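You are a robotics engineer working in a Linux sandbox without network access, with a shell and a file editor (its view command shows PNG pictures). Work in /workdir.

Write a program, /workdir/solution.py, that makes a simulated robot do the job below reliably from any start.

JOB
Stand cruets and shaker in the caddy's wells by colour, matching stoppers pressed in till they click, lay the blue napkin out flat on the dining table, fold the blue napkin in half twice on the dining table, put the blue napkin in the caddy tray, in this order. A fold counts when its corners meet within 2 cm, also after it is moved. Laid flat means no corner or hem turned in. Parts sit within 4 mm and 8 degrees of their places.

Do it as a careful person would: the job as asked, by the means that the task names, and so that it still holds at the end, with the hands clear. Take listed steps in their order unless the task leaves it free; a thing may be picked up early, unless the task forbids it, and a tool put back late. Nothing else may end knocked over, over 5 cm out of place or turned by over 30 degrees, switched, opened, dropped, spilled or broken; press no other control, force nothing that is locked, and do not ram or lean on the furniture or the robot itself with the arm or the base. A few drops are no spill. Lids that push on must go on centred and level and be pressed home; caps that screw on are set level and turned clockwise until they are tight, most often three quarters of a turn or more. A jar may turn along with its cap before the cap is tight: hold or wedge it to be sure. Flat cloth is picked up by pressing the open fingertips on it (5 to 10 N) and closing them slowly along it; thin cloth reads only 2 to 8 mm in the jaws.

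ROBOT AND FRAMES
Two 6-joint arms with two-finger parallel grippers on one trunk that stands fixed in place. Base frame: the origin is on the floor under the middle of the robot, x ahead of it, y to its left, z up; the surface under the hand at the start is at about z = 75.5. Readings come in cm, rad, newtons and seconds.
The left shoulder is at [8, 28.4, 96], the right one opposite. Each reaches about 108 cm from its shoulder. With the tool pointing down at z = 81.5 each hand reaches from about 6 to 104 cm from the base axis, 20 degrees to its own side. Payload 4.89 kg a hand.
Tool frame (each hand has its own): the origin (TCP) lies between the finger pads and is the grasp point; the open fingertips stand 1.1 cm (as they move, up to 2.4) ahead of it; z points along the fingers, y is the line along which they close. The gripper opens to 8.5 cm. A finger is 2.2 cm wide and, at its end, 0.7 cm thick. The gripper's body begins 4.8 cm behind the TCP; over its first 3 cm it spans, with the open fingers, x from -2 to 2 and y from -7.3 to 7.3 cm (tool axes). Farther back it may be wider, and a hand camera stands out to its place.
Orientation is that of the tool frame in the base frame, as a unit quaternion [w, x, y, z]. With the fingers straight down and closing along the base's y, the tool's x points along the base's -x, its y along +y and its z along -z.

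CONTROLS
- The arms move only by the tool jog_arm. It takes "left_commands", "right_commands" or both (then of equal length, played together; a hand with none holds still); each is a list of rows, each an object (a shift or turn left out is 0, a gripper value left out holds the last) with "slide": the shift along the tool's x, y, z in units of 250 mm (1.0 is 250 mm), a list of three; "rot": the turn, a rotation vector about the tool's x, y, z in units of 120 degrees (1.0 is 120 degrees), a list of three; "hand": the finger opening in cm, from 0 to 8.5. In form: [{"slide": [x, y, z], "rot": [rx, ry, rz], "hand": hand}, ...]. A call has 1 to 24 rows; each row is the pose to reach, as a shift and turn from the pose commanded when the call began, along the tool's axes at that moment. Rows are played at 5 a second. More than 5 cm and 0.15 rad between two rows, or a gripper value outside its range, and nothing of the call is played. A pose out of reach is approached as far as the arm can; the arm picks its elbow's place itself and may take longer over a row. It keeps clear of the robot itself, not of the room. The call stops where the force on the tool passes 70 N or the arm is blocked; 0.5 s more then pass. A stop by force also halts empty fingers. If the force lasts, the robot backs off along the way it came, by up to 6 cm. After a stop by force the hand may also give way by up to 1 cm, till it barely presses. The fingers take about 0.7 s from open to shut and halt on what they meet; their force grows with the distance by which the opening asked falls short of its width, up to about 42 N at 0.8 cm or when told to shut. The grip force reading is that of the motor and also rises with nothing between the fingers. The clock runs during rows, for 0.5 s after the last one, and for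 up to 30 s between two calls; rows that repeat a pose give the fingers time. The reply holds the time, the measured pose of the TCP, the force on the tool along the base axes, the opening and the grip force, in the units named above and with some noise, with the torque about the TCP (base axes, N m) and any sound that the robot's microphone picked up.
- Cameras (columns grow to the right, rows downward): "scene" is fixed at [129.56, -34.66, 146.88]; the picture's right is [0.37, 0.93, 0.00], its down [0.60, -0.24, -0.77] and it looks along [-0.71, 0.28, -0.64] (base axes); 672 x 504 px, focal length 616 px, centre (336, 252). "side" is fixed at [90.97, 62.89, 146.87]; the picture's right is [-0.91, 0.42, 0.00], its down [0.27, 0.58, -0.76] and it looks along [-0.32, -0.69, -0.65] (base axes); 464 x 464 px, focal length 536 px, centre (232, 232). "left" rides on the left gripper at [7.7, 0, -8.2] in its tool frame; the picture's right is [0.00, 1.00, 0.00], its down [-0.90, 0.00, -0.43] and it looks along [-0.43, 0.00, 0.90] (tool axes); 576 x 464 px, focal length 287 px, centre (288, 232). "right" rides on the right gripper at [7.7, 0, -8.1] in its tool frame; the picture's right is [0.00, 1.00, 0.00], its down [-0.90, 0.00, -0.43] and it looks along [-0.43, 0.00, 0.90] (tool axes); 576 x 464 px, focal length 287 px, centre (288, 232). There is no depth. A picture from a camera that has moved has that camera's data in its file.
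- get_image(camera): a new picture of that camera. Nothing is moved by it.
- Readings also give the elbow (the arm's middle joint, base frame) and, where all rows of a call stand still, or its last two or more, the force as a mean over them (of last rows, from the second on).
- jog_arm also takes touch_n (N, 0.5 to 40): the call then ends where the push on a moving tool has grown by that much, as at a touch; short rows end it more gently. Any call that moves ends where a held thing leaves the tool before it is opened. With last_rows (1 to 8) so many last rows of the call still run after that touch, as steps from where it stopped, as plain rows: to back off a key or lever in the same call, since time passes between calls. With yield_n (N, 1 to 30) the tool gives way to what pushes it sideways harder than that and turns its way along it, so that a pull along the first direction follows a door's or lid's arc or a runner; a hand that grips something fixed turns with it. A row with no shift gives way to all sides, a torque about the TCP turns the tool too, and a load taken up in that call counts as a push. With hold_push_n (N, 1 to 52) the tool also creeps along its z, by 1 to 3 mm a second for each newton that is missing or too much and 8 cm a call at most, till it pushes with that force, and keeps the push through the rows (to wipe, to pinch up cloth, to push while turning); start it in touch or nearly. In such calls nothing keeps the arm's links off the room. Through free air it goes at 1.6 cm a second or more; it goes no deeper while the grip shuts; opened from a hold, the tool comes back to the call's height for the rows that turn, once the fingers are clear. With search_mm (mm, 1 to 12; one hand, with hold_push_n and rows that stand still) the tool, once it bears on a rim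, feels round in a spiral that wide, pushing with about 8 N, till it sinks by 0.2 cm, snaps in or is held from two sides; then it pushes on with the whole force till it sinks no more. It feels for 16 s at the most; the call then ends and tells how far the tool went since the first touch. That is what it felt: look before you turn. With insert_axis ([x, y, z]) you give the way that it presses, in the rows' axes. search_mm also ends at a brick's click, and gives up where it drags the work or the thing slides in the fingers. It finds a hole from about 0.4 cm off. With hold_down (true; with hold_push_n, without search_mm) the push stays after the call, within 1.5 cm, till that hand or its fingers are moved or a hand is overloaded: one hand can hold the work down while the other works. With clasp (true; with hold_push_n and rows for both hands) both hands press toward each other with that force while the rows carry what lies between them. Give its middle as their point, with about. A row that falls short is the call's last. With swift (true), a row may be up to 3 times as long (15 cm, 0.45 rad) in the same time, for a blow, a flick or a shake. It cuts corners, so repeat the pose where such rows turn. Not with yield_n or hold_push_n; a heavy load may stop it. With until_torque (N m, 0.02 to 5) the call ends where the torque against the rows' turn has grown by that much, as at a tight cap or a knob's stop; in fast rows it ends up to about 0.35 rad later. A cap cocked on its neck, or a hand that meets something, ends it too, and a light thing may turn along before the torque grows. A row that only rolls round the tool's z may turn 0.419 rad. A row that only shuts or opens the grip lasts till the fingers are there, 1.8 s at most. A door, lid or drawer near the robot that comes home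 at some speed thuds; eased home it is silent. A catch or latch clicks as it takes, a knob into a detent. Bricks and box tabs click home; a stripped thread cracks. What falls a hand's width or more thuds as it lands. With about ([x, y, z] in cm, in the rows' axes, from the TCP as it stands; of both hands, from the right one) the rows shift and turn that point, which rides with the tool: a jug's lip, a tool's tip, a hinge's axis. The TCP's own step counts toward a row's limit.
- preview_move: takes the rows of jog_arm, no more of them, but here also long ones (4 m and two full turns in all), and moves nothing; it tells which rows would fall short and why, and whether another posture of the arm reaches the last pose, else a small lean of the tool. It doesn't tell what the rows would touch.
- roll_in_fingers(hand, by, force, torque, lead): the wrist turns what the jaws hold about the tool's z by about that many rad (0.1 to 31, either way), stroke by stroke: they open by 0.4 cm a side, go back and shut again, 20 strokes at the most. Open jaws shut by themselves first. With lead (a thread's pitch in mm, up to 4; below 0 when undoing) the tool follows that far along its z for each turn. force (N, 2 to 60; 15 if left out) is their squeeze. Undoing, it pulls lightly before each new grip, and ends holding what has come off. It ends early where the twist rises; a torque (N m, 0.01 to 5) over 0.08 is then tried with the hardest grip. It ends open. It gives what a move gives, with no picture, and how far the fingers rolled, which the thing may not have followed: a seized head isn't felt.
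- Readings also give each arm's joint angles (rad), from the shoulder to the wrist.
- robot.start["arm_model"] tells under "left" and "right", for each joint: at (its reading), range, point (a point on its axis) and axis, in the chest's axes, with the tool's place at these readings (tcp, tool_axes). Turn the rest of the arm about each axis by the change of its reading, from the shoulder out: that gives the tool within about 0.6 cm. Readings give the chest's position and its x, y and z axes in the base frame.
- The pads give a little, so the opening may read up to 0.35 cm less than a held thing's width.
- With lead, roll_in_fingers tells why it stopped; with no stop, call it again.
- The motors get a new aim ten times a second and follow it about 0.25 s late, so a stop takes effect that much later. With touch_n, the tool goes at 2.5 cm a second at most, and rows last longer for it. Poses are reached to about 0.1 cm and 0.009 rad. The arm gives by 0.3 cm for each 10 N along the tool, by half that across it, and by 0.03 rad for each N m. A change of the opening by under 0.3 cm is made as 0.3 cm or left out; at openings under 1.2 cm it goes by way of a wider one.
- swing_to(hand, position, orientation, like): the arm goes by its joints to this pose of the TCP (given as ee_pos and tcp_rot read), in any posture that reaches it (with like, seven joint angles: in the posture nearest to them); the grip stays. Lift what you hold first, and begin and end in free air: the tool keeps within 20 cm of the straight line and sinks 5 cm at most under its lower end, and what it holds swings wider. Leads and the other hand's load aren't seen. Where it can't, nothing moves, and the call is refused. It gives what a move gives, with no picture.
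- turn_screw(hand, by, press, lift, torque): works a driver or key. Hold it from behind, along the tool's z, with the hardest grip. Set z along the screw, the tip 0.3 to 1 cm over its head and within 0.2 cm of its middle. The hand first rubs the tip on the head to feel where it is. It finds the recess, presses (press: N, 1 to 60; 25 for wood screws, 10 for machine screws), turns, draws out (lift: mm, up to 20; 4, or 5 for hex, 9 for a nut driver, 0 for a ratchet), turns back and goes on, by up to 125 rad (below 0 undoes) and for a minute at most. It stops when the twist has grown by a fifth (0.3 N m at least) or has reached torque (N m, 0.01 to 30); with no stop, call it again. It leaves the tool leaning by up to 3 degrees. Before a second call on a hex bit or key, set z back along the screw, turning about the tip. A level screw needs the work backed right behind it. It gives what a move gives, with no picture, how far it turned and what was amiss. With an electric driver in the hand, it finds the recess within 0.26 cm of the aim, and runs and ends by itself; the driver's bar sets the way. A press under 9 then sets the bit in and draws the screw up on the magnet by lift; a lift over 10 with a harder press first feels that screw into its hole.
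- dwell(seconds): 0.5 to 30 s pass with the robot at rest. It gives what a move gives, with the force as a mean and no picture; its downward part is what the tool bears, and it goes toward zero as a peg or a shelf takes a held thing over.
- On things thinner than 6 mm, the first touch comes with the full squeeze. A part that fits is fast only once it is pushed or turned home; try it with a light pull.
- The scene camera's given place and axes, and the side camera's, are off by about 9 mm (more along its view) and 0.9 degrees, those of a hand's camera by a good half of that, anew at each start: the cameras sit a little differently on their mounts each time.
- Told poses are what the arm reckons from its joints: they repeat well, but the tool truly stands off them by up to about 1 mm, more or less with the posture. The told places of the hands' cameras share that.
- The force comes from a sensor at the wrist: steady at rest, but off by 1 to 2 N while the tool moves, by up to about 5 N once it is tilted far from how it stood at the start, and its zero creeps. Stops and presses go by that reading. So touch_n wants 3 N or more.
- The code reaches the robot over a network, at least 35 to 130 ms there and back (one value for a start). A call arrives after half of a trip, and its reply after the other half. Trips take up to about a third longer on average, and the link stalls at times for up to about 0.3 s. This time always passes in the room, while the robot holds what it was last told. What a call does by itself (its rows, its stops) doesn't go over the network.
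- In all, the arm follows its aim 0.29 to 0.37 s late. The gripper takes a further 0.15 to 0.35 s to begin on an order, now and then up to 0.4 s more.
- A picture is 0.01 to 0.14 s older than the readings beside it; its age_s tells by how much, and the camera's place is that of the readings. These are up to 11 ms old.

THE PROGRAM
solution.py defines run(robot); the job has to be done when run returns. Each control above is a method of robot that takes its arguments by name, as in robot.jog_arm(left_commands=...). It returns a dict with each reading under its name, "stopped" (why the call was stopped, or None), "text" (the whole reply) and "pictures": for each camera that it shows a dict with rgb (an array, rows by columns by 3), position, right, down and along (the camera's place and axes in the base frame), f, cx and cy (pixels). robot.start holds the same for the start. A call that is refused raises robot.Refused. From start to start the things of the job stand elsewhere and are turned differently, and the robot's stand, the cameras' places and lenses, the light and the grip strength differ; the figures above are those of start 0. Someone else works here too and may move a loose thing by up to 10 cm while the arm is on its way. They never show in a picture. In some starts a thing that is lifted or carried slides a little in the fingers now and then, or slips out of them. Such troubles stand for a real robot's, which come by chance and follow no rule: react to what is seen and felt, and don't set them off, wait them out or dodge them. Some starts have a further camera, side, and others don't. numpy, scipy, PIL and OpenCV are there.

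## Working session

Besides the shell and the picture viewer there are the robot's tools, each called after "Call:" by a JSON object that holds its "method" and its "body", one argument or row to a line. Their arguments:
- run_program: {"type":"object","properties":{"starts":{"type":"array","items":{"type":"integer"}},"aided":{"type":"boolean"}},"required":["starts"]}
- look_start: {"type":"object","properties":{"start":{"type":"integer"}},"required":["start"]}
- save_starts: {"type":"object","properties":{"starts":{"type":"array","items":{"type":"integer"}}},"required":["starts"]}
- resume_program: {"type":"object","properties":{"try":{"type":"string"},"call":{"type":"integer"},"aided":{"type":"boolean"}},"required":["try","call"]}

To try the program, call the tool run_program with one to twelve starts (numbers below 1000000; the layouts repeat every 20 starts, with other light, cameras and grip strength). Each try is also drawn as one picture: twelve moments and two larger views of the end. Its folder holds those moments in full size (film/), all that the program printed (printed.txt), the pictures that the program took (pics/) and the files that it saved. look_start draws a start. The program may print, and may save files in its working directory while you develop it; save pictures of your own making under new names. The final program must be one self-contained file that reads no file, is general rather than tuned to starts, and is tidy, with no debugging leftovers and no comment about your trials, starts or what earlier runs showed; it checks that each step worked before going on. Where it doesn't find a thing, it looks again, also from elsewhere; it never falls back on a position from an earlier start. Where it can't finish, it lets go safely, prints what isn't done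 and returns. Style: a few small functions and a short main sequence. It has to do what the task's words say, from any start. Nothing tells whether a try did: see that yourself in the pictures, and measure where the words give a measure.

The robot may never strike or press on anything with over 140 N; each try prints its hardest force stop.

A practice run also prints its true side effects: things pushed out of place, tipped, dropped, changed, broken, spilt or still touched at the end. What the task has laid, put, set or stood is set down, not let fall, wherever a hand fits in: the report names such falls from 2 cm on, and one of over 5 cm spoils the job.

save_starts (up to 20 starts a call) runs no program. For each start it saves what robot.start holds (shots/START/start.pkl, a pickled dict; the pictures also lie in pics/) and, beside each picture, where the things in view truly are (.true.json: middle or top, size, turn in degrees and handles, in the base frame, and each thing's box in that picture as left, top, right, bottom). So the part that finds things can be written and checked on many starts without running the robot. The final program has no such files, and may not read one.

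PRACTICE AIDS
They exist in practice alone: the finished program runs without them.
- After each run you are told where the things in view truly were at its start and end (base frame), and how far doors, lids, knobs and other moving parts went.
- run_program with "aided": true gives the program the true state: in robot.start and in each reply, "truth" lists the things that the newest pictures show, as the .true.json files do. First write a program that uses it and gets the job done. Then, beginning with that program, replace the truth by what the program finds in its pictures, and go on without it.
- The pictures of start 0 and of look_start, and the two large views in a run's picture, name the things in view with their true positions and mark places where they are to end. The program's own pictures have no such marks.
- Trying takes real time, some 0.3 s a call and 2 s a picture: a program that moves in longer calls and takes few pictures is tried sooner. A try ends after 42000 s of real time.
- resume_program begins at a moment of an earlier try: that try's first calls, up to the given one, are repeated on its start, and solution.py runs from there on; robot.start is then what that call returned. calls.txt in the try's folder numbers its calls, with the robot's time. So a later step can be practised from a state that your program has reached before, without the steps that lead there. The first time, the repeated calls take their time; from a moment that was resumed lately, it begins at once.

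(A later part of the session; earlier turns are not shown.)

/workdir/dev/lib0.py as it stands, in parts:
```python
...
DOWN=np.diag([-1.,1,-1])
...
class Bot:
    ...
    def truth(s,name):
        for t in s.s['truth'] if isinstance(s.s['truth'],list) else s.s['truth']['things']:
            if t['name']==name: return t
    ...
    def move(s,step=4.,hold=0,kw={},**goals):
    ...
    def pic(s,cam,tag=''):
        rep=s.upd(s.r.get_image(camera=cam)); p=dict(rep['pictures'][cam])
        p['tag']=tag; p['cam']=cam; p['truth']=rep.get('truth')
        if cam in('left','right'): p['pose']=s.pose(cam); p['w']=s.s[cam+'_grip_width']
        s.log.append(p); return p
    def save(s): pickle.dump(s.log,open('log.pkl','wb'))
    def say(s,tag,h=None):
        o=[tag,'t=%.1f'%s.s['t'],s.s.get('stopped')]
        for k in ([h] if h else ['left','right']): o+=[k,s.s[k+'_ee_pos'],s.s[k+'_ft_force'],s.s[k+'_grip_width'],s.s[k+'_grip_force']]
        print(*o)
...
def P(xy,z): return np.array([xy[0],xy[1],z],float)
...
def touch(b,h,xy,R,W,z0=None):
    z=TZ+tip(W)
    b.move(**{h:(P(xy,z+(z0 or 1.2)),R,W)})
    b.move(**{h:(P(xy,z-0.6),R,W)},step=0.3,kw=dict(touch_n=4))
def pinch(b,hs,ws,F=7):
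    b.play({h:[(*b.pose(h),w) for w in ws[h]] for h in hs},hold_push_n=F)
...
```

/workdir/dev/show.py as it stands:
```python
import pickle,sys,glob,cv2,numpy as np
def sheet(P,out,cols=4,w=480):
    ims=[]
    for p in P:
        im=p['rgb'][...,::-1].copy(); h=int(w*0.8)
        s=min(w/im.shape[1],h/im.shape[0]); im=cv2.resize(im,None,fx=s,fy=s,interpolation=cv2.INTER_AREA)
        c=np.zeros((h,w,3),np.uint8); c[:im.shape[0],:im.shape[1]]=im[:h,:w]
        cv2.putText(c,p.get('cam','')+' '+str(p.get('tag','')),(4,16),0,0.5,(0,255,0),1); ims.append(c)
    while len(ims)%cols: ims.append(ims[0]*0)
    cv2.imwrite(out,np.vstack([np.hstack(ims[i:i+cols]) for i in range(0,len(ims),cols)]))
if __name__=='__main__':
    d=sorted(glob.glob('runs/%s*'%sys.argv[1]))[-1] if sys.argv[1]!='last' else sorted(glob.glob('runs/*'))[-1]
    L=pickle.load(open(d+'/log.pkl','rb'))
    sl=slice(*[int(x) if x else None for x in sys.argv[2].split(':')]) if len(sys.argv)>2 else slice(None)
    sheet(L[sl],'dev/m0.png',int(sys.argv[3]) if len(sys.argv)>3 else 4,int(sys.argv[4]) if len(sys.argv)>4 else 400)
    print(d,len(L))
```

Call:
{"method": "run_program", "body": {
  "starts": [0],
  "aided": true
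}}

```text
start 0: the program ran to its end; ended at 11 s after 26 calls; force stops 0; side effects: none; picture: runs/013_start0/film.png
truly, at the start (base frame, cm): table caddy middle [66.0, -36.0, 77.0], turned -90.0 degrees; soy cruet middle [63.3, 21.5, 80.0], turned -90.0 degrees; vinegar cruet middle [70.8, 30.5, 80.0], turned -90.0 degrees; chili cruet middle [70.8, 21.5, 80.0], turned -90.0 degrees; sesame shaker middle [63.3, 30.5, 79.2], turned -90.0 degrees; black stopper middle [55.8, 31.6, 77.0], turned -90.0 degrees; white stopper middle [55.8, 20.6, 77.0], turned -90.0 degrees; red stopper middle [55.8, 26.1, 77.0], turned -90.0 degrees; blue napkin middle [66.5, -2.9, 77.4], its own corners [[57.6, -9.1, 75.7], [60.0, -0.1, 75.6], [64.3, 11.3, 77.3], [77.2, -8.7, 75.6]], 33% lying open; dining table top [85.0, -5.0, 75.5], turned 90.0 degrees; caddy tray top [62.9, -36.0, 76.1], turned -90.0 degrees; yellow drying tray middle [62.8, 26.0, 76.0], turned -90.0 degrees
truly, at the end (base frame, cm): table caddy middle [66.0, -36.0, 77.0], turned -90.0 degrees; soy cruet middle [63.3, 21.5, 80.0], turned -90.0 degrees; vinegar cruet middle [70.8, 30.5, 80.0], turned -90.0 degrees; chili cruet middle [70.8, 21.5, 80.0], turned -90.0 degrees; sesame shaker middle [63.3, 30.5, 79.2], turned -90.0 degrees; black stopper middle [55.8, 31.6, 77.0], turned -90.0 degrees; white stopper middle [55.8, 20.6, 77.0], turned -90.0 degrees; red stopper middle [55.8, 26.1, 77.0], turned -90.0 degrees; blue napkin middle [66.5, -2.9, 77.4], its own corners [[57.6, -9.1, 75.7], [60.0, -0.1, 75.6], [64.3, 11.3, 77.3], [77.2, -8.7, 75.6]], 33% lying open; dining table top [85.0, -5.0, 75.5], turned 90.0 degrees; caddy tray top [62.9, -36.0, 76.1], turned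 -90.0 degrees; yellow drying tray middle [62.8, 26.0, 76.0], turned -90.0 degrees
.262, 0.0] rad about the base axes)
R lean 55 yc 5 yaw 90 :: right hand would fall short: row 2 (row 2: the arm would meet the robot's body; short by 1.3 cm and 0.052 rad; no clear posture reaches the last pose from here; it does with the tool turned by [-0.105, 0.192, -0.157] rad about the base axes)
R lean 55 yc -15 yaw -90 :: right hand would fall short: row 2 (row 2: the arm would meet the robot's body; short by 9.7 cm and 0.367 rad; another posture of the arm reaches the last pose)
R lean 55 yc -15 yaw 90 :: right hand would fall short: row 2 (row 2: the arm would meet the robot's body; short by 9.6 cm and 0.436 rad; another posture of the arm reaches the last pose)
R lean 70 yc 5 yaw -90 :: right hand would fall short: row 2 (row 2: the arm would meet the robot's body; short by 4.3 cm and 0.209 rad; no clear posture reaches the last pose from here; it does with the tool turned by [0.0, 0.524, 0.0] rad about the base axes)
R lean 70 yc 5 yaw 90 :: right hand would fall short: row 2 (row 2: the arm would meet the robot's body; short by 4.3 cm and 0.244 rad; no clear posture reaches the last pose from here; it does with the tool turned by [-0.122, 0.367, -0.349] rad about the base axes)
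R lean 70 yc -15 yaw -90 :: right hand would fall short: row 2 (row 2: the arm would meet the robot's body; short by 12.2 cm and 0.593 rad; another posture of the arm reaches the last pose)
R lean 70 yc -15 yaw 90 :: right hand would fall short: row 2 (row 2: the arm would meet the robot's body; short by 12.3 cm and 0.733 rad; another posture of the arm reaches the last pose)
R lean 80 yc 5 yaw -90 :: right hand would fall short: row 2 (row 2: the arm would meet the robot's body; short by 6.0 cm and 0.314 rad; no clear posture reaches the last pose from here)
R lean 80 yc 5 yaw 90 :: right hand would fall short: row 2 (row 2: the arm would meet the robot's body; short by 5.9 cm and 0.401 rad; no clear posture reaches the last pose from here)
R lean 80 yc -15 yaw -90 :: right hand would fall short: row 1, 2 (row 1: the arm would meet the robot's body; short by 0.5 cm and 0.035 rad; no clear posture reaches the last pose from here; it does with the tool turned by [0.0, 0.262, 0.0] rad about the base axes)
R lean 80 yc -15 yaw 90 :: right hand would fall short: row 1, 2 (row 1: the arm would meet the robot's body; short by 0.4 cm and 0.052 rad; no clear posture reaches the last pose from here; it does with the tool turned by [-0.035, 0.192, -0.175] rad about the base axes)
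```

```bash
cd /workdir; head -8 runs/013*/printed.txt; python3 dev/show.py last : 4 480
```

```text
L lean 55 yc 5 :: left hand would fall short: row 2, 3, 6 (row 2: the arm would meet the robot's body; short by 1.8 cm and 0.07 rad; no clear posture reaches the last pose from here; it does with the tool turned by [0.0, 0.262, 0.0] rad about the base axes)
L lean 55 yc -15 :: left hand would fall short: row 2, 3, 5, 6 (row 2: the arm would meet the robot's body; short by 0.8 cm and 0.035 rad; no clear posture reaches the last pose from here; it does with the tool turned by [0.0, 0.262, 0.0] rad about the base axes)
L lean 70 yc 5 :: left hand would fall short: row 2, 3, 4, 5, 6 (row 2: the arm would meet the robot's body; short by 4.7 cm and 0.227 rad; no clear posture reaches the last pose from here; it does with the tool turned by [0.0, 0.524, 0.0] rad about the base axes)
L lean 70 yc -15 :: left hand would fall short: row 2, 3, 4, 5, 6 (row 2: the arm would meet the robot's body; short by 4.0 cm and 0.192 rad; no clear posture reaches the last pose from here; it does with the tool turned by [-0.087, 0.0, -0.244] rad about the base axes)
L lean 80 yc 5 :: left hand would fall short: row 2, 3, 4, 5, 6 (row 2: the arm would meet the robot's body; short by 6.3 cm and 0.332 rad; no clear posture reaches the last pose from here; it does with the tool turned by [0.0, 0.524, 0.0] rad about the base axes)
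L lean 80 yc -15 :: left hand would fall short: row 2, 3, 4, 5, 6 (row 2: the arm would meet the robot's body; short by 5.7 cm and 0.314 rad; no clear posture reaches the last pose from here; it does with the tool turned by [-0.035, 0.192, -0.175] rad about the base axes)
R lean 55 yc 5 yaw -90 :: right hand would fall short: row 2 (row 2: the arm would meet the robot's body; short by 1.4 cm and 0.052 rad; no clear posture reaches the last pose from here; it does with the tool turned by [0.0, 0.262, 0.0] rad about the base axes)
R lean 55 yc 5 yaw 90 :: right hand would fall short: row 2 (row 2: the arm would meet the robot's body; short by 1.3 cm and 0.052 rad; no clear posture reaches the last pose from here; it does with the tool turned by [-0.105, 0.192, -0.157] rad about the base axes)
runs/013_start0 4
```

View /workdir/dev/m0.png

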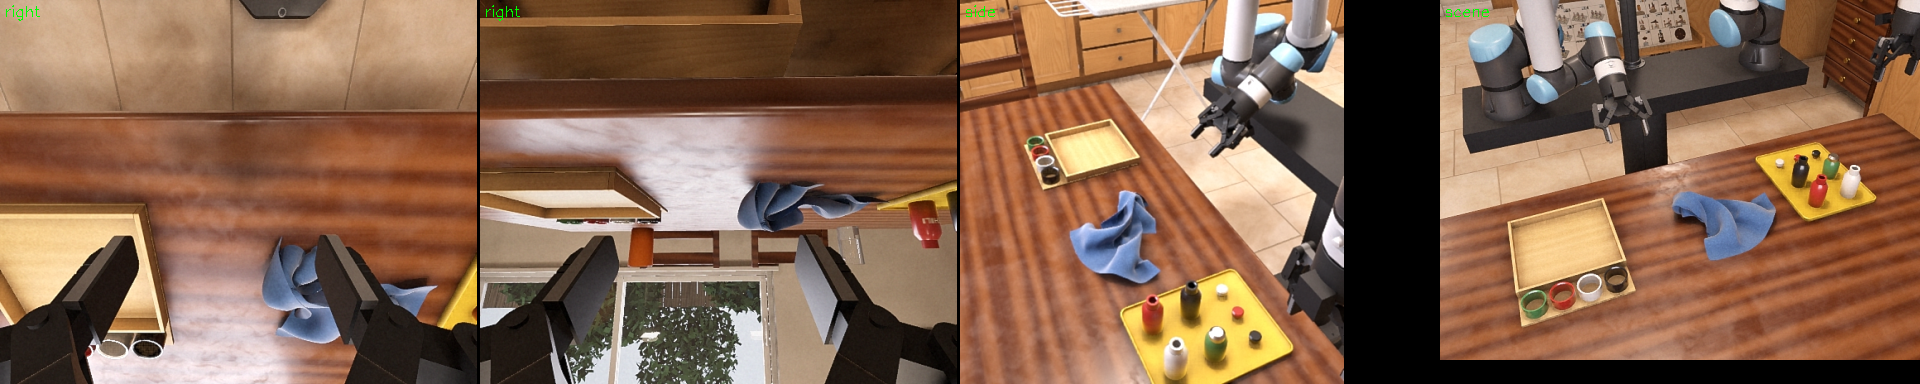

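```bash
cd /workdir; cat > dev/e13.py <<'E'
def run(robot):
    b=Bot(robot)
    t0=time.time()
    b.move(right=([62,-28,90],DOWN,6),left=([62,15,92],DOWN,6))
    tests=[('left',(59,-2),6,7,0.6),('right',(60,-10),6,7,9),('left',(59,-6),8,7,0.7),('right',(60,-6),4.5,7,0.5),('left',(59.5,-8),6,10,9),('right',(68,-6),6,7,0.6),('left',(59.5,-4),5,5,0.5)]
    for h,xy,W,F,st in tests:
        R=DOWN
        b.move(**{h:(P(xy,82),R,W)})
        touch(b,h,xy,R,W); b.pic(h,'touch'); K0=np.array(b.truth('blue napkin')['own_corners'])
        ws=[W,W]+list(np.arange(W-st,1.19,-st))+[0,0]
        t=b.s['t']
        pinch(b,[h],{h:ws},F); b.say('pinch %s W%s F%s st%s dt %.1f'%(xy,W,F,st,b.s['t']-t),h); b.pic(h,'pinch')
        K=np.array(b.truth('blue napkin')['own_corners']); print('   dy A D B C',(K-K0)[[0,3,1,2],1].round(1))
        pinch(b,[h],{h:[0,0,W/2,W,W]},5); b.pic(h,'spread')
        K=np.array(b.truth('blue napkin')['own_corners']); print('   back A D B C',(K-K0)[[0,3,1,2],1].round(1))
        b.move(**{h:(P(xy,83),R)},step=2)
        b.move(**{h:([62,15 if h=='left' else -28,90],R)})
    print(time.time()-t0)
    b.save()
E
cat dev/lib0.py dev/e13.py > solution.py
```

```text
(no output)
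```

Call:
{"method": "resume_program", "body": {
  "try": "007_start0",
  "call": 120,
  "aided": true
}}

```text
start 0: the program ran to its end; ended at 264 s after 71 calls; force stops 0; side effects: none; picture: runs/014_start0/film.png
truly, at the start (base frame, cm): table caddy middle [66.0, -36.0, 77.0], turned -90.0 degrees; soy cruet middle [63.3, 21.5, 80.0], turned -90.0 degrees; vinegar cruet middle [70.8, 30.5, 80.0], turned -90.0 degrees; chili cruet middle [70.8, 21.5, 80.0], turned -90.0 degrees; sesame shaker middle [63.3, 30.5, 79.2], turned -90.0 degrees; black stopper middle [55.8, 31.6, 77.0], turned -90.0 degrees; white stopper middle [55.8, 20.6, 77.0], turned -90.0 degrees; red stopper middle [55.8, 26.1, 77.0], turned -90.0 degrees; blue napkin middle [66.5, -2.9, 77.4], its own corners [[57.6, -9.1, 75.7], [60.0, -0.1, 75.6], [64.3, 11.3, 77.3], [77.2, -8.7, 75.6]], 33% lying open; dining table top [85.0, -5.0, 75.5], turned 90.0 degrees; caddy tray top [62.9, -36.0, 76.1], turned -90.0 degrees; yellow drying tray middle [62.8, 26.0, 76.0], turned -90.0 degrees
truly, at the end (base frame, cm): table caddy middle [66.0, -36.0, 77.0], turned -90.0 degrees; soy cruet middle [63.3, 21.5, 80.0], turned -90.0 degrees; vinegar cruet middle [70.8, 30.5, 80.0], turned -90.0 degrees; chili cruet middle [70.8, 21.5, 80.0], turned -90.0 degrees; sesame shaker middle [63.3, 30.5, 79.2], turned -90.0 degrees; black stopper middle [55.8, 31.6, 77.0], turned -90.0 degrees; white stopper middle [55.8, 20.6, 77.0], turned -90.0 degrees; red stopper middle [55.8, 26.1, 77.0], turned -90.0 degrees; blue napkin middle [62.7, -5.8, 76.0], its own corners [[56.0, -19.0, 75.6], [55.2, 5.7, 75.7], [54.3, 5.6, 76.8], [56.6, -16.5, 76.9]], 43% lying open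; dining table top [85.0, -5.0, 75.5], turned 90.0 degrees; caddy tray top [62.9, -36.0, 76.1], turned -90.0 degrees; yellow drying tray middle [62.8, 26.0, 76.0], turned -90.0 degrees
pinch (59, -2) W6 F7 st0.6 dt 5.9 t=157.9 None left [59.1, -1.97, 78.06] [0.9, -0.1, 5.9] 1.01 37.2
   dy A D B C [ 2.   2.5 -2.4 -3.2]
   back A D B C [ 0.6  0.7 -0.3 -0.4]
pinch (60, -10) W6 F7 st9 dt 4.2 t=172.0 None right [60.08, -9.99, 78.07] [-0.5, 1.4, 6.0] 1.01 40.8
   dy A D B C [ 2.2  2.8 -1.3 -1.4]
   back A D B C [-0.1  0.3 -1.3 -1.4]
pinch (59, -6) W8 F7 st0.7 dt 6.1 t=188.9 None left [59.04, -6.08, 78.05] [-0.7, 0.8, 6.3] 0.36 41.6
   dy A D B C [ 3.6  4.4 -4.5 -4.9]
   back A D B C [ 0.8  0.6 -1.6 -1.7]
pinch (60, -6) W4.5 F7 st0.5 dt 4.3 t=204.2 None right [60.03, -5.96, 78.16] [-0.9, 1.2, 7.8] 0.81 41.6
   dy A D B C [ 1.1  1.7 -1.8 -1.9]
   back A D B C [-0.9 -0.3  0.   0. ]
pinch (59.5, -8) W6 F10 st9 dt 6.4 t=221.5 None left [59.68, -8.13, 78.07] [0.5, -0.4, 10.1] 0.36 12.0
   dy A D B C [ 2.2  2.9 -3.  -3.1]
   back A D B C [ 0.2  0.4 -0.5 -0.5]
pinch (68, -6) W6 F7 st0.6 dt 9.8 t=242.8 None right [68.11, -5.93, 78.02] [-0.8, -0.4, 7.0] 0.39 12.3
   dy A D B C [0.6 1.3 0.1 0.1]
   back A D B C [-0.3  0.2  0.9  0.9]
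pinch (59.5, -4) W5 F5 st0.5 dt 4.2 t=258.3 None left [59.54, -3.98, 78.05] [-1.1, 0.9, 5.8] 0.25 41.1
   dy A D B C [ 2.   3.  -2.6 -2.8]
   back A D B C [ 1.6  2.5 -0.8 -0.9]
399.2083775997162
```

```bash
cd /workdir; python3 dev/show.py last : 6 320
```

```text
runs/014_start0 21
```

View /workdir/dev/m0.png

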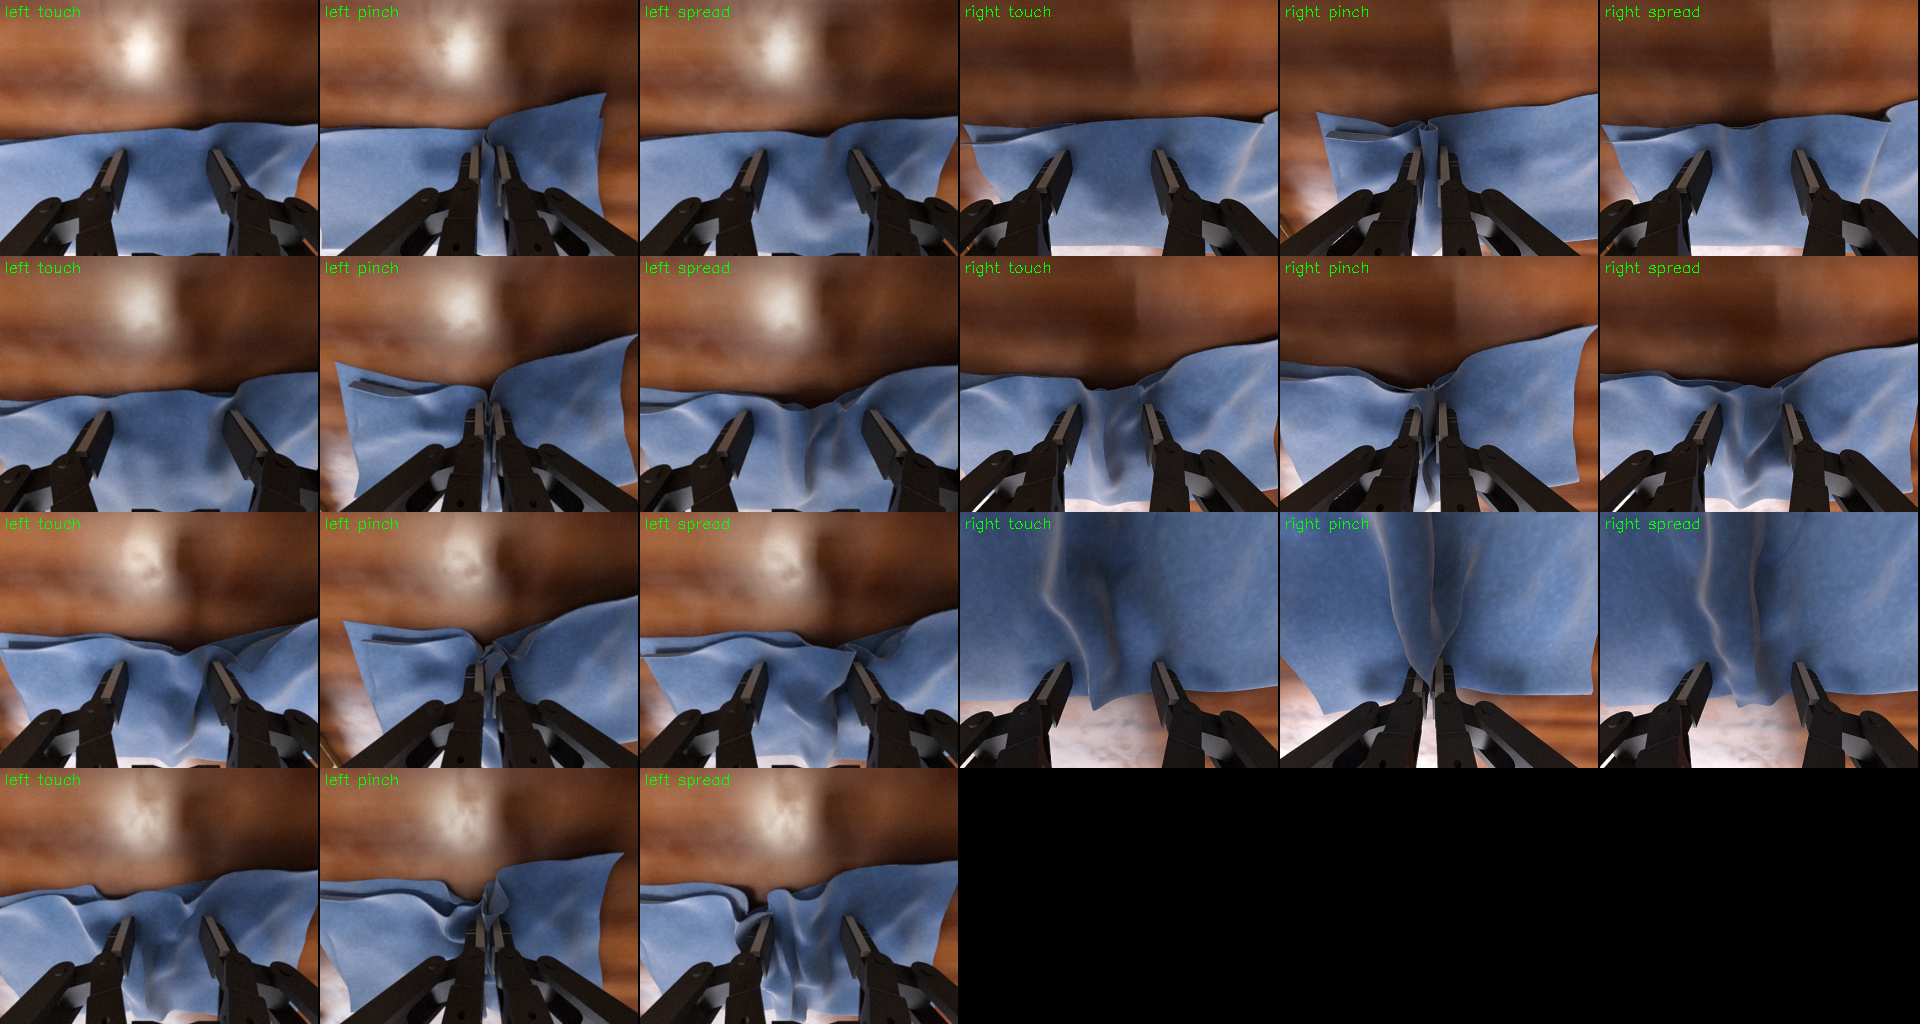

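```bash
cd /workdir; ls; ls dev runs; cat dev/lib0.py
```

```text
dev
pics
runs
shots
solution.py
start0
dev:
e1.py
e10.py
e11.py
e12.py
e13.py
e2.py
e3.py
e4.py
e5.py
e6.py
e7.py
e8.py
e9.py
lib0.py
m0.png
m1.png
show.py
summ.py

runs:
002_start0
003_start0
004_start0
005_start0
006_start0
007_start0
008_start0
009_start0
010_start0
011_start0
012_start0
013_start0
014_start0
import numpy as np, time, pickle
from scipy.spatial.transform import Rotation as Rot
DOWN=np.diag([-1.,1,-1])
def rz(a): return Rot.from_euler('z',a,degrees=True).as_matrix()
def rx(a): return Rot.from_euler('x',a,degrees=True).as_matrix()
def ry(a): return Rot.from_euler('y',a,degrees=True).as_matrix()
class Bot:
    def __init__(s,robot):
        s.r=robot; s.s=dict(robot.start); s.log=[]; s.n=0
    def upd(s,rep):
        s.s.update(rep); return rep
    def pose(s,h):
        q=s.s[h+'_tcp_rot']
        return np.array(s.s[h+'_ee_pos'],float),Rot.from_quat([q[1],q[2],q[3],q[0]]).as_matrix()
    def truth(s,name):
        for t in s.s['truth'] if isinstance(s.s['truth'],list) else s.s['truth']['things']:
            if t['name']==name: return t
    def rows(s,h,path):
        p0,R0=s.pose(h); out=[]
        for p,R,g in path:
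            r={'slide':list(map(float,R0.T@(np.array(p)-p0)/25)),'rot':list(map(float,Rot.from_matrix(R0.T@R).as_rotvec()/np.radians(120)))}
            if g is not None: r['hand']=float(g)
            out.append(r)
        return out
    def play(s,paths,**kw):
        n=max(len(p) for p in paths.values())
        paths={h:p+[p[-1]]*(n-len(p)) for h,p in paths.items()}
        for i in range(0,n,24):
            rep=s.upd(s.r.jog_arm(**{h+'_commands':s.rows(h,p[i:i+24]) for h,p in paths.items()},**kw))
            if rep['stopped']: break
        return rep
    def move(s,step=4.,hold=0,kw={},**goals):
        n=1;G={}
        for h,g in goals.items():
            p0,R0=s.pose(h); p,R,w=(list(g)+[None,None])[:3]
            p=p0 if p is None else np.array(p,float); R=R0 if R is None else R
            rv=Rot.from_matrix(R0.T@R).as_rotvec(); G[h]=(p0,R0,p,rv,w)
            n=max(n,int(np.ceil(np.linalg.norm(p-p0)/step)),int(np.ceil(np.linalg.norm(rv)/0.13)))
        paths={h:[(p0+(p-p0)*k,R0@Rot.from_rotvec(rv*k).as_matrix(),w) for k in list(np.arange(1,n+1)/n)+[1]*hold] for h,(p0,R0,p,rv,w) in G.items()}
        return s.play(paths,**kw)
    def pic(s,cam,tag=''):
        rep=s.upd(s.r.get_image(camera=cam)); p=dict(rep['pictures'][cam])
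        p['tag']=tag; p['cam']=cam; p['truth']=rep.get('truth')
        if cam in('left','right'): p['pose']=s.pose(cam); p['w']=s.s[cam+'_grip_width']
        s.log.append(p); return p
    def save(s): pickle.dump(s.log,open('log.pkl','wb'))
    def say(s,tag,h=None):
        o=[tag,'t=%.1f'%s.s['t'],s.s.get('stopped')]
        for k in ([h] if h else ['left','right']): o+=[k,s.s[k+'_ee_pos'],s.s[k+'_ft_force'],s.s[k+'_grip_width'],s.s[k+'_grip_force']]
        print(*o)
TZ=75.5
def tip(w): return float(np.interp(w,[0,2.5,4,6,8.5],[2.38,2.37,2.26,1.89,1.07]))
def nap(b,tag):
    t=b.truth('blue napkin'); print(' ',tag,t and (t['own_corners'],t['top_z'],t['lies_open']))
    return np.array(t['own_corners']) if t else None
def snap(b,tag,cams=('scene','side')):
    for c in cams: b.pic(c,tag)
    b.say(tag); return nap(b,tag)
def Y(a): return rz(a)@DOWN
def P(xy,z): return np.array([xy[0],xy[1],z],float)
import cv2
def lean(yaw,deg,az=0):
    return rz(az)@ry(-deg)@rz(-az)@Y(yaw)
def ray(p,uv):
    uv=np.atleast_2d(uv).astype(float)
    return p['along']+np.outer((uv[:,0]+.5-p['cx'])/p['f'],p['right'])+np.outer((uv[:,1]+.5-p['cy'])/p['f'],p['down'])
def onz(p,uv,z):
    d=ray(p,uv); return p['position']+d*((z-p['position'][2])/d[:,2])[:,None]
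def blue(rgb):
    f=cv2.GaussianBlur(rgb.astype(np.float32),(0,0),1)
    return ((f[...,2]-f[...,0])/(f[...,2]+f[...,0]+20)>0.1).astype(np.uint8)
def outline(p,z=75.7):
    c=max(cv2.findContours(blue(p['rgb']),cv2.RETR_EXTERNAL,cv2.CHAIN_APPROX_NONE)[0],key=cv2.contourArea)[:,0]
    return onz(p,c,z)[:,:2]
def quad(p):
    o=outline(p)
    return np.array([o[np.argmax(o@d)] for d in ([-1,-1],[-1,1],[1,1],[1,-1])])
def touch(b,h,xy,R,W,z0=None):
    z=TZ+tip(W)
    b.move(**{h:(P(xy,z+(z0 or 1.2)),R,W)})
    b.move(**{h:(P(xy,z-0.6),R,W)},step=0.3,kw=dict(touch_n=4))
def pinch(b,hs,ws,F=7):
    b.play({h:[(*b.pose(h),w) for w in ws[h]] for h in hs},hold_push_n=F)
def prev(b,tag,**g):
    r=b.r.preview_move(**{h+'_commands':b.rows(h,[(p,R,None) for p,R in v]) for h,v in g.items()})
    print(tag,'::',r['text'][:260].replace('\n',' | '))
    return r
```

View /workdir/start0/pics/000_scene.png

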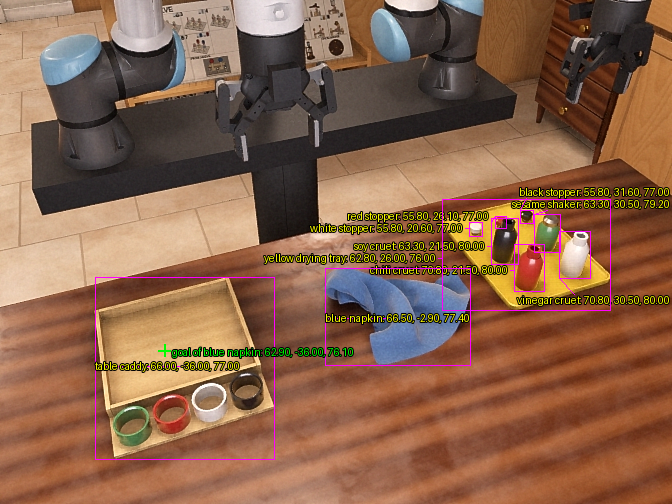

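```bash
cd /workdir; cat shots/0/pics/000_scene.true.json | python3 -c "
import json,sys
d=json.load(sys.stdin)
for t in (d if isinstance(d,list) else d['things']): print(t)
"; cat dev/summ.py; python3 dev/summ.py | head -60
```

```text
{'name': 'table caddy', 'centre': [66.0, -36.0, 77.0], 'size': [21.6, 26.2, 3.0], 'yaw': -90.0, 'tilt': 0, 'foot_top_z': [75.5, 78.5], 'box': [95, 277, 274, 459]}
{'name': 'soy cruet', 'centre': [63.3, 21.5, 80.0], 'size': [3.8, 3.8, 8.0], 'yaw': -90.0, 'tilt': 0, 'foot_top_z': [76.0, 84.0], 'box': [491, 218, 518, 264]}
{'name': 'vinegar cruet', 'centre': [70.8, 30.5, 80.0], 'size': [3.8, 3.8, 8.0], 'yaw': -90.0, 'tilt': 0, 'foot_top_z': [76.0, 84.0], 'box': [559, 231, 590, 278]}
{'name': 'chili cruet', 'centre': [70.8, 21.5, 80.0], 'size': [3.8, 3.8, 8.0], 'yaw': -90.0, 'tilt': 0, 'foot_top_z': [76.0, 84.0], 'box': [514, 244, 544, 291]}
{'name': 'sesame shaker', 'centre': [63.3, 30.5, 79.2], 'size': [3.8, 3.8, 6.4], 'yaw': -90.0, 'tilt': 0, 'foot_top_z': [76.0, 82.4], 'box': [534, 214, 560, 252]}
{'name': 'black stopper', 'centre': [55.8, 31.6, 77.0], 'size': [2.2, 2.1, 2.0], 'yaw': -90.0, 'tilt': 0, 'foot_top_z': [76.0, 78.0], 'box': [520, 210, 533, 223]}
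{'name': 'white stopper', 'centre': [55.8, 20.6, 77.0], 'size': [2.2, 2.1, 2.0], 'yaw': -90.0, 'tilt': 0, 'foot_top_z': [76.0, 78.0], 'box': [469, 222, 482, 236]}
{'name': 'red stopper', 'centre': [55.8, 26.1, 77.0], 'size': [2.2, 2.1, 2.0], 'yaw': -90.0, 'tilt': 0, 'foot_top_z': [76.0, 78.0], 'box': [495, 216, 506, 228]}
{'name': 'blue napkin', 'centre': [66.5, -2.9, 77.4], 'corners': [[57.6, -9.1, 75.7], [77.2, -8.7, 75.6], [76.3, 4.3, 75.8], [64.3, 11.3, 77.3]], 'top_z': 81.7, 'own_corners': [[57.6, -9.1, 75.7], [60.0, -0.1, 75.6], [64.3, 11.3, 77.3], [77.2, -8.7, 75.6]], 'lies_open': 0.33, 'box': [325, 268, 470, 365]}
{'name': 'dining table', 'top': [85.0, -5.0, 75.5], 'size': [136.0, 80.0], 'yaw': 90.0}
{'name': 'caddy tray', 'top': [62.9, -36.0, 76.1], 'size': [20.0, 18.6], 'yaw': -90.0}
{'name': 'yellow drying tray', 'centre': [62.8, 26.0, 76.0], 'size': [20.0, 25.0, 1.1], 'yaw': -90.0, 'tilt': 0, 'foot_top_z': [75.5, 76.6], 'box': [442, 199, 610, 310]}
import json,pickle,sys,numpy as np
for s in map(int,sys.argv[1:]):
    st=pickle.load(open(f'shots/{s}/start.pkl','rb'))
    T={}
    for c in st['pictures']:
        for t in json.load(open(f'shots/{s}/pics/000_{c}.true.json'))['things']: T.setdefault(t['name'],t)
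    print('==',s,list(st['pictures']),st['left_ee_pos'],st['right_ee_pos'],st['pictures']['scene']['position'],st['pictures']['scene']['f'],st['pictures']['left']['f'])
    for n,t in T.items():
        if 'napkin' in n: print('  ',n,t['centre'],t['own_corners'],t['top_z'],t['lies_open'])
        elif 'stopper' in n or 'cruet' in n or 'shaker' in n: print('  ',n,t['centre'],t['size'],end=';')
        else: print('  ',n,t.get('centre',t.get('top')),t['size'],t['yaw'])
```

View /workdir/shots/0/pics/000_left.png

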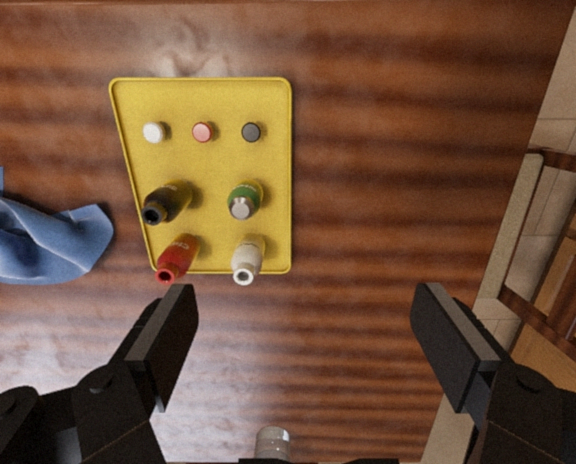

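View /workdir/shots/0/pics/000_right.png

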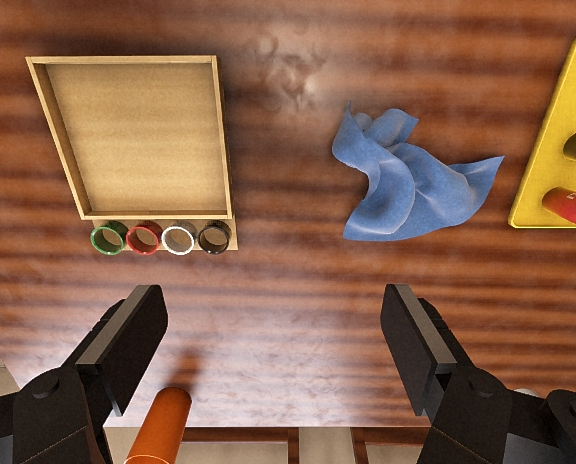

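```bash
cd /workdir; cat > dev/mont.py <<'E'
import sys,cv2,numpy as np
def mont(ims,cols,w,path='dev/m0.png',tags=None):
    out=[]
    for i,im in enumerate(ims):
        if im.ndim==2: im=np.dstack([im]*3)
        h=int(round(w*ims[0].shape[0]/ims[0].shape[1]))
        im=cv2.resize(np.ascontiguousarray(im).astype(np.uint8),(w,h),interpolation=cv2.INTER_AREA if im.shape[1]>w else cv2.INTER_CUBIC)
        if tags: cv2.putText(im,str(tags[i]),(3,13),0,0.45,(0,0,0),3); cv2.putText(im,str(tags[i]),(3,13),0,0.45,(255,255,0),1)
        out.append(im)
    while len(out)%cols: out.append(out[0]*0)
    cv2.imwrite(path,np.vstack([np.hstack(out[i:i+cols]) for i in range(0,len(out),cols)])[...,::-1])
E
python3 - <<'E'
import sys,pickle; sys.path.insert(0,'dev')
from mont import *
S=[pickle.load(open(f'shots/{s}/start.pkl','rb')) for s in range(20)]
mont([s['pictures']['left']['rgb'] for s in S],5,380,'dev/m0.png',range(20))
mont([s['pictures']['right']['rgb'] for s in S],5,380,'dev/m1.png',range(20))
for i,s in enumerate(S): print(i,s['left_ee_pos'],s['right_ee_pos'],s['left_tcp_rot'],s['pictures']['left']['f'],s['pictures']['right']['f'],list(s['pictures']))
print(S[0].keys())
print(S[0]['arm_model'])
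E
```

```text
0 [59.5, 36.44, 103.4] [64.09, -17.76, 107.96] [0.0, 0.0, 1.0, 0.0] 287.4 287.4 ['scene', 'right', 'left', 'side']
1 [69.64, 33.76, 103.7] [69.81, -22.13, 100.31] [0.0, -0.001, 1.0, 0.0] 287.4 287.4 ['scene', 'right', 'left', 'side']
2 [61.35, 28.09, 104.99] [58.35, -26.0, 105.82] [0.0, -0.004, 1.0, 0.003] 287.4 287.4 ['scene', 'right', 'left', 'side']
3 [62.81, 31.62, 108.03] [67.11, -17.41, 101.2] [0.0, 0.001, 1.0, 0.0] 287.4 287.4 ['scene', 'right', 'left', 'side']
4 [59.86, 22.97, 106.71] [61.93, -28.58, 106.31] [0.001, -0.001, 1.0, -0.001] 287.4 287.4 ['scene', 'right', 'left', 'side']
5 [51.59, 21.92, 109.61] [66.99, -25.68, 100.15] [0.0, 0.0, 1.0, 0.0] 287.4 287.4 ['scene', 'right', 'left', 'side']
6 [55.99, 25.15, 107.39] [53.84, -15.56, 100.1] [0.0, 0.0, 1.0, 0.0] 287.4 287.4 ['scene', 'right', 'left', 'side']
7 [55.02, 32.66, 100.23] [57.76, -20.29, 108.61] [0.0, 0.0, 1.0, 0.0] 287.4 287.4 ['scene', 'right', 'left', 'side']
8 [52.54, 19.59, 108.59] [58.67, -19.8, 107.51] [0.001, 0.0, 1.0, -0.001] 287.4 287.4 ['scene', 'right', 'left', 'side']
9 [53.14, 17.88, 107.71] [53.02, -26.7, 110.16] [0.0, 0.001, 1.0, 0.0] 287.4 287.4 ['scene', 'right', 'left', 'side']
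10 [61.58, 27.48, 107.36] [63.78, -20.65, 102.16] [0.0, 0.0, 1.0, 0.0] 287.4 287.4 ['scene', 'right', 'left', 'side']
11 [57.61, 34.21, 104.53] [54.44, -13.63, 102.28] [0.001, 0.0, 1.0, -0.001] 287.4 287.4 ['scene', 'right', 'left', 'side']
12 [67.16, 43.88, 101.22] [61.12, -11.89, 104.8] [0.0, 0.0, 1.0, 0.0] 287.4 287.4 ['scene', 'right', 'left', 'side']
13 [59.41, 21.02, 101.19] [58.44, -34.81, 108.85] [0.0, 0.0, 1.0, 0.0] 287.4 287.4 ['scene', 'right', 'left', 'side']
14 [66.06, 32.32, 108.93] [54.3, -14.08, 107.91] [0.0, -0.001, 1.0, -0.001] 287.4 287.4 ['scene', 'right', 'left', 'side']
15 [52.24, 20.31, 100.26] [68.81, -29.36, 104.33] [0.0, 0.0, 1.0, 0.0] 287.4 287.4 ['scene', 'right', 'left', 'side']
16 [64.94, 29.55, 103.48] [67.83, -32.42, 104.1] [0.0, 0.0, 1.0, 0.0] 287.4 287.4 ['scene', 'right', 'left', 'side']
17 [54.7, 32.77, 109.29] [52.45, -19.77, 104.12] [0.001, 0.0, 1.0, 0.0] 287.4 287.4 ['scene', 'right', 'left', 'side']
18 [51.28, 36.8, 102.72] [55.43, -8.16, 100.16] [0.0, 0.0, 1.0, 0.0] 287.4 287.4 ['scene', 'right', 'left', 'side']
19 [64.86, 39.77, 108.71] [65.75, -26.44, 103.34] [0.0, 0.0, 1.0, 0.0] 287.4 287.4 ['scene', 'right', 'left', 'side']
dict_keys(['stopped', 'text', 't', 'left_ee_pos', 'left_tcp_rot', 'left_ft_force', 'left_torque', 'left_grip_width', 'left_grip_force', 'left_joint angles', 'left_elbow', 'right_ee_pos', 'right_tcp_rot', 'right_ft_force', 'right_torque', 'right_grip_width', 'right_grip_force', 'right_joint angles', 'right_elbow', 'chest position', 'chest axes', 'pictures', 'arm_model'])
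{'left': {'at': [-0.14835, 0.1028, 0.0, 1.74376, 1.84656, 1.57062, -0.14853], 'range': [[-2.96706, 2.96706], [-1.65806, 1.95477], [0.0, 0.0], [0.03491, 2.86234], [-1.15192, 4.76475], [-2.96706, 2.96706], [-3.05433, 3.05433]], 'point': [[6.0, 42.0, 0.0], [8.04, 28.35, 0.0], [8.04, 28.35, 0.0], [10.42, 41.95, 42.28], [47.72, 47.52, 31.61], [49.6, 34.96, 31.61], [59.49, 36.44, 21.61]], 'axis': [[0.0, 0.0, -1.0], [-0.1477, 0.989, 0.0], [0.0, 0.0, 0.0], [-0.1477, 0.989, 0.0], [0.1477, -0.989, 0.0], [0.989, 0.1477, 0.0001], [-0.0001, 0.0002, 1.0]], 'slides': [False, False, False, False, False, False, False], 'tcp': [59.49, 36.44, 7.4], 'tool_axes': [[-1.0, 0.0002, -0.0001], [0.0002, 1.0, -0.0002], [0.0001, -0.0002, -1.0]]}, 'right': {'at': [0.18047, 0.3002, 0.0, 1.3837, 1.6832, 1.56957, 0.18117], 'range': [[-2.96706, 2.96706], [-1.65806, 1.95477], [0.0, 0.0], [0.03491, 2.86234], [-1.15192, 4.76475], [-2.96706, 2.96706], [-3.05433, 3.05433]], 'point': [[6.0, -42.0, 0.0], [3.52, -28.42, 0.0], [3.52, -28.42, 0.0], [18.24, -39.06, 40.6], [56.56, -32.06, 36.17], [54.28, -19.57, 36.17], [64.1, -17.76, 26.16]], 'axis': [[0.0, 0.0, 1.0], [-0.1795, 0.9838, 0.0], [0.0, 0.0, 0.0], [-0.1795, 0.9838, 0.0], [0.1795, -0.9838, 0.0], [-0.9838, -0.1795, 0.0008], [-0.001, 0.0011, -1.0]], 'slides': [False, False, False, False, False, False, False], 'tcp': [64.09, -17.75, 11.96], 'tool_axes': [[-1.0, 0.0007, 0.001], [0.0007, 1.0, 0.0011], [-0.001, 0.0011, -1.0]]}}
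```

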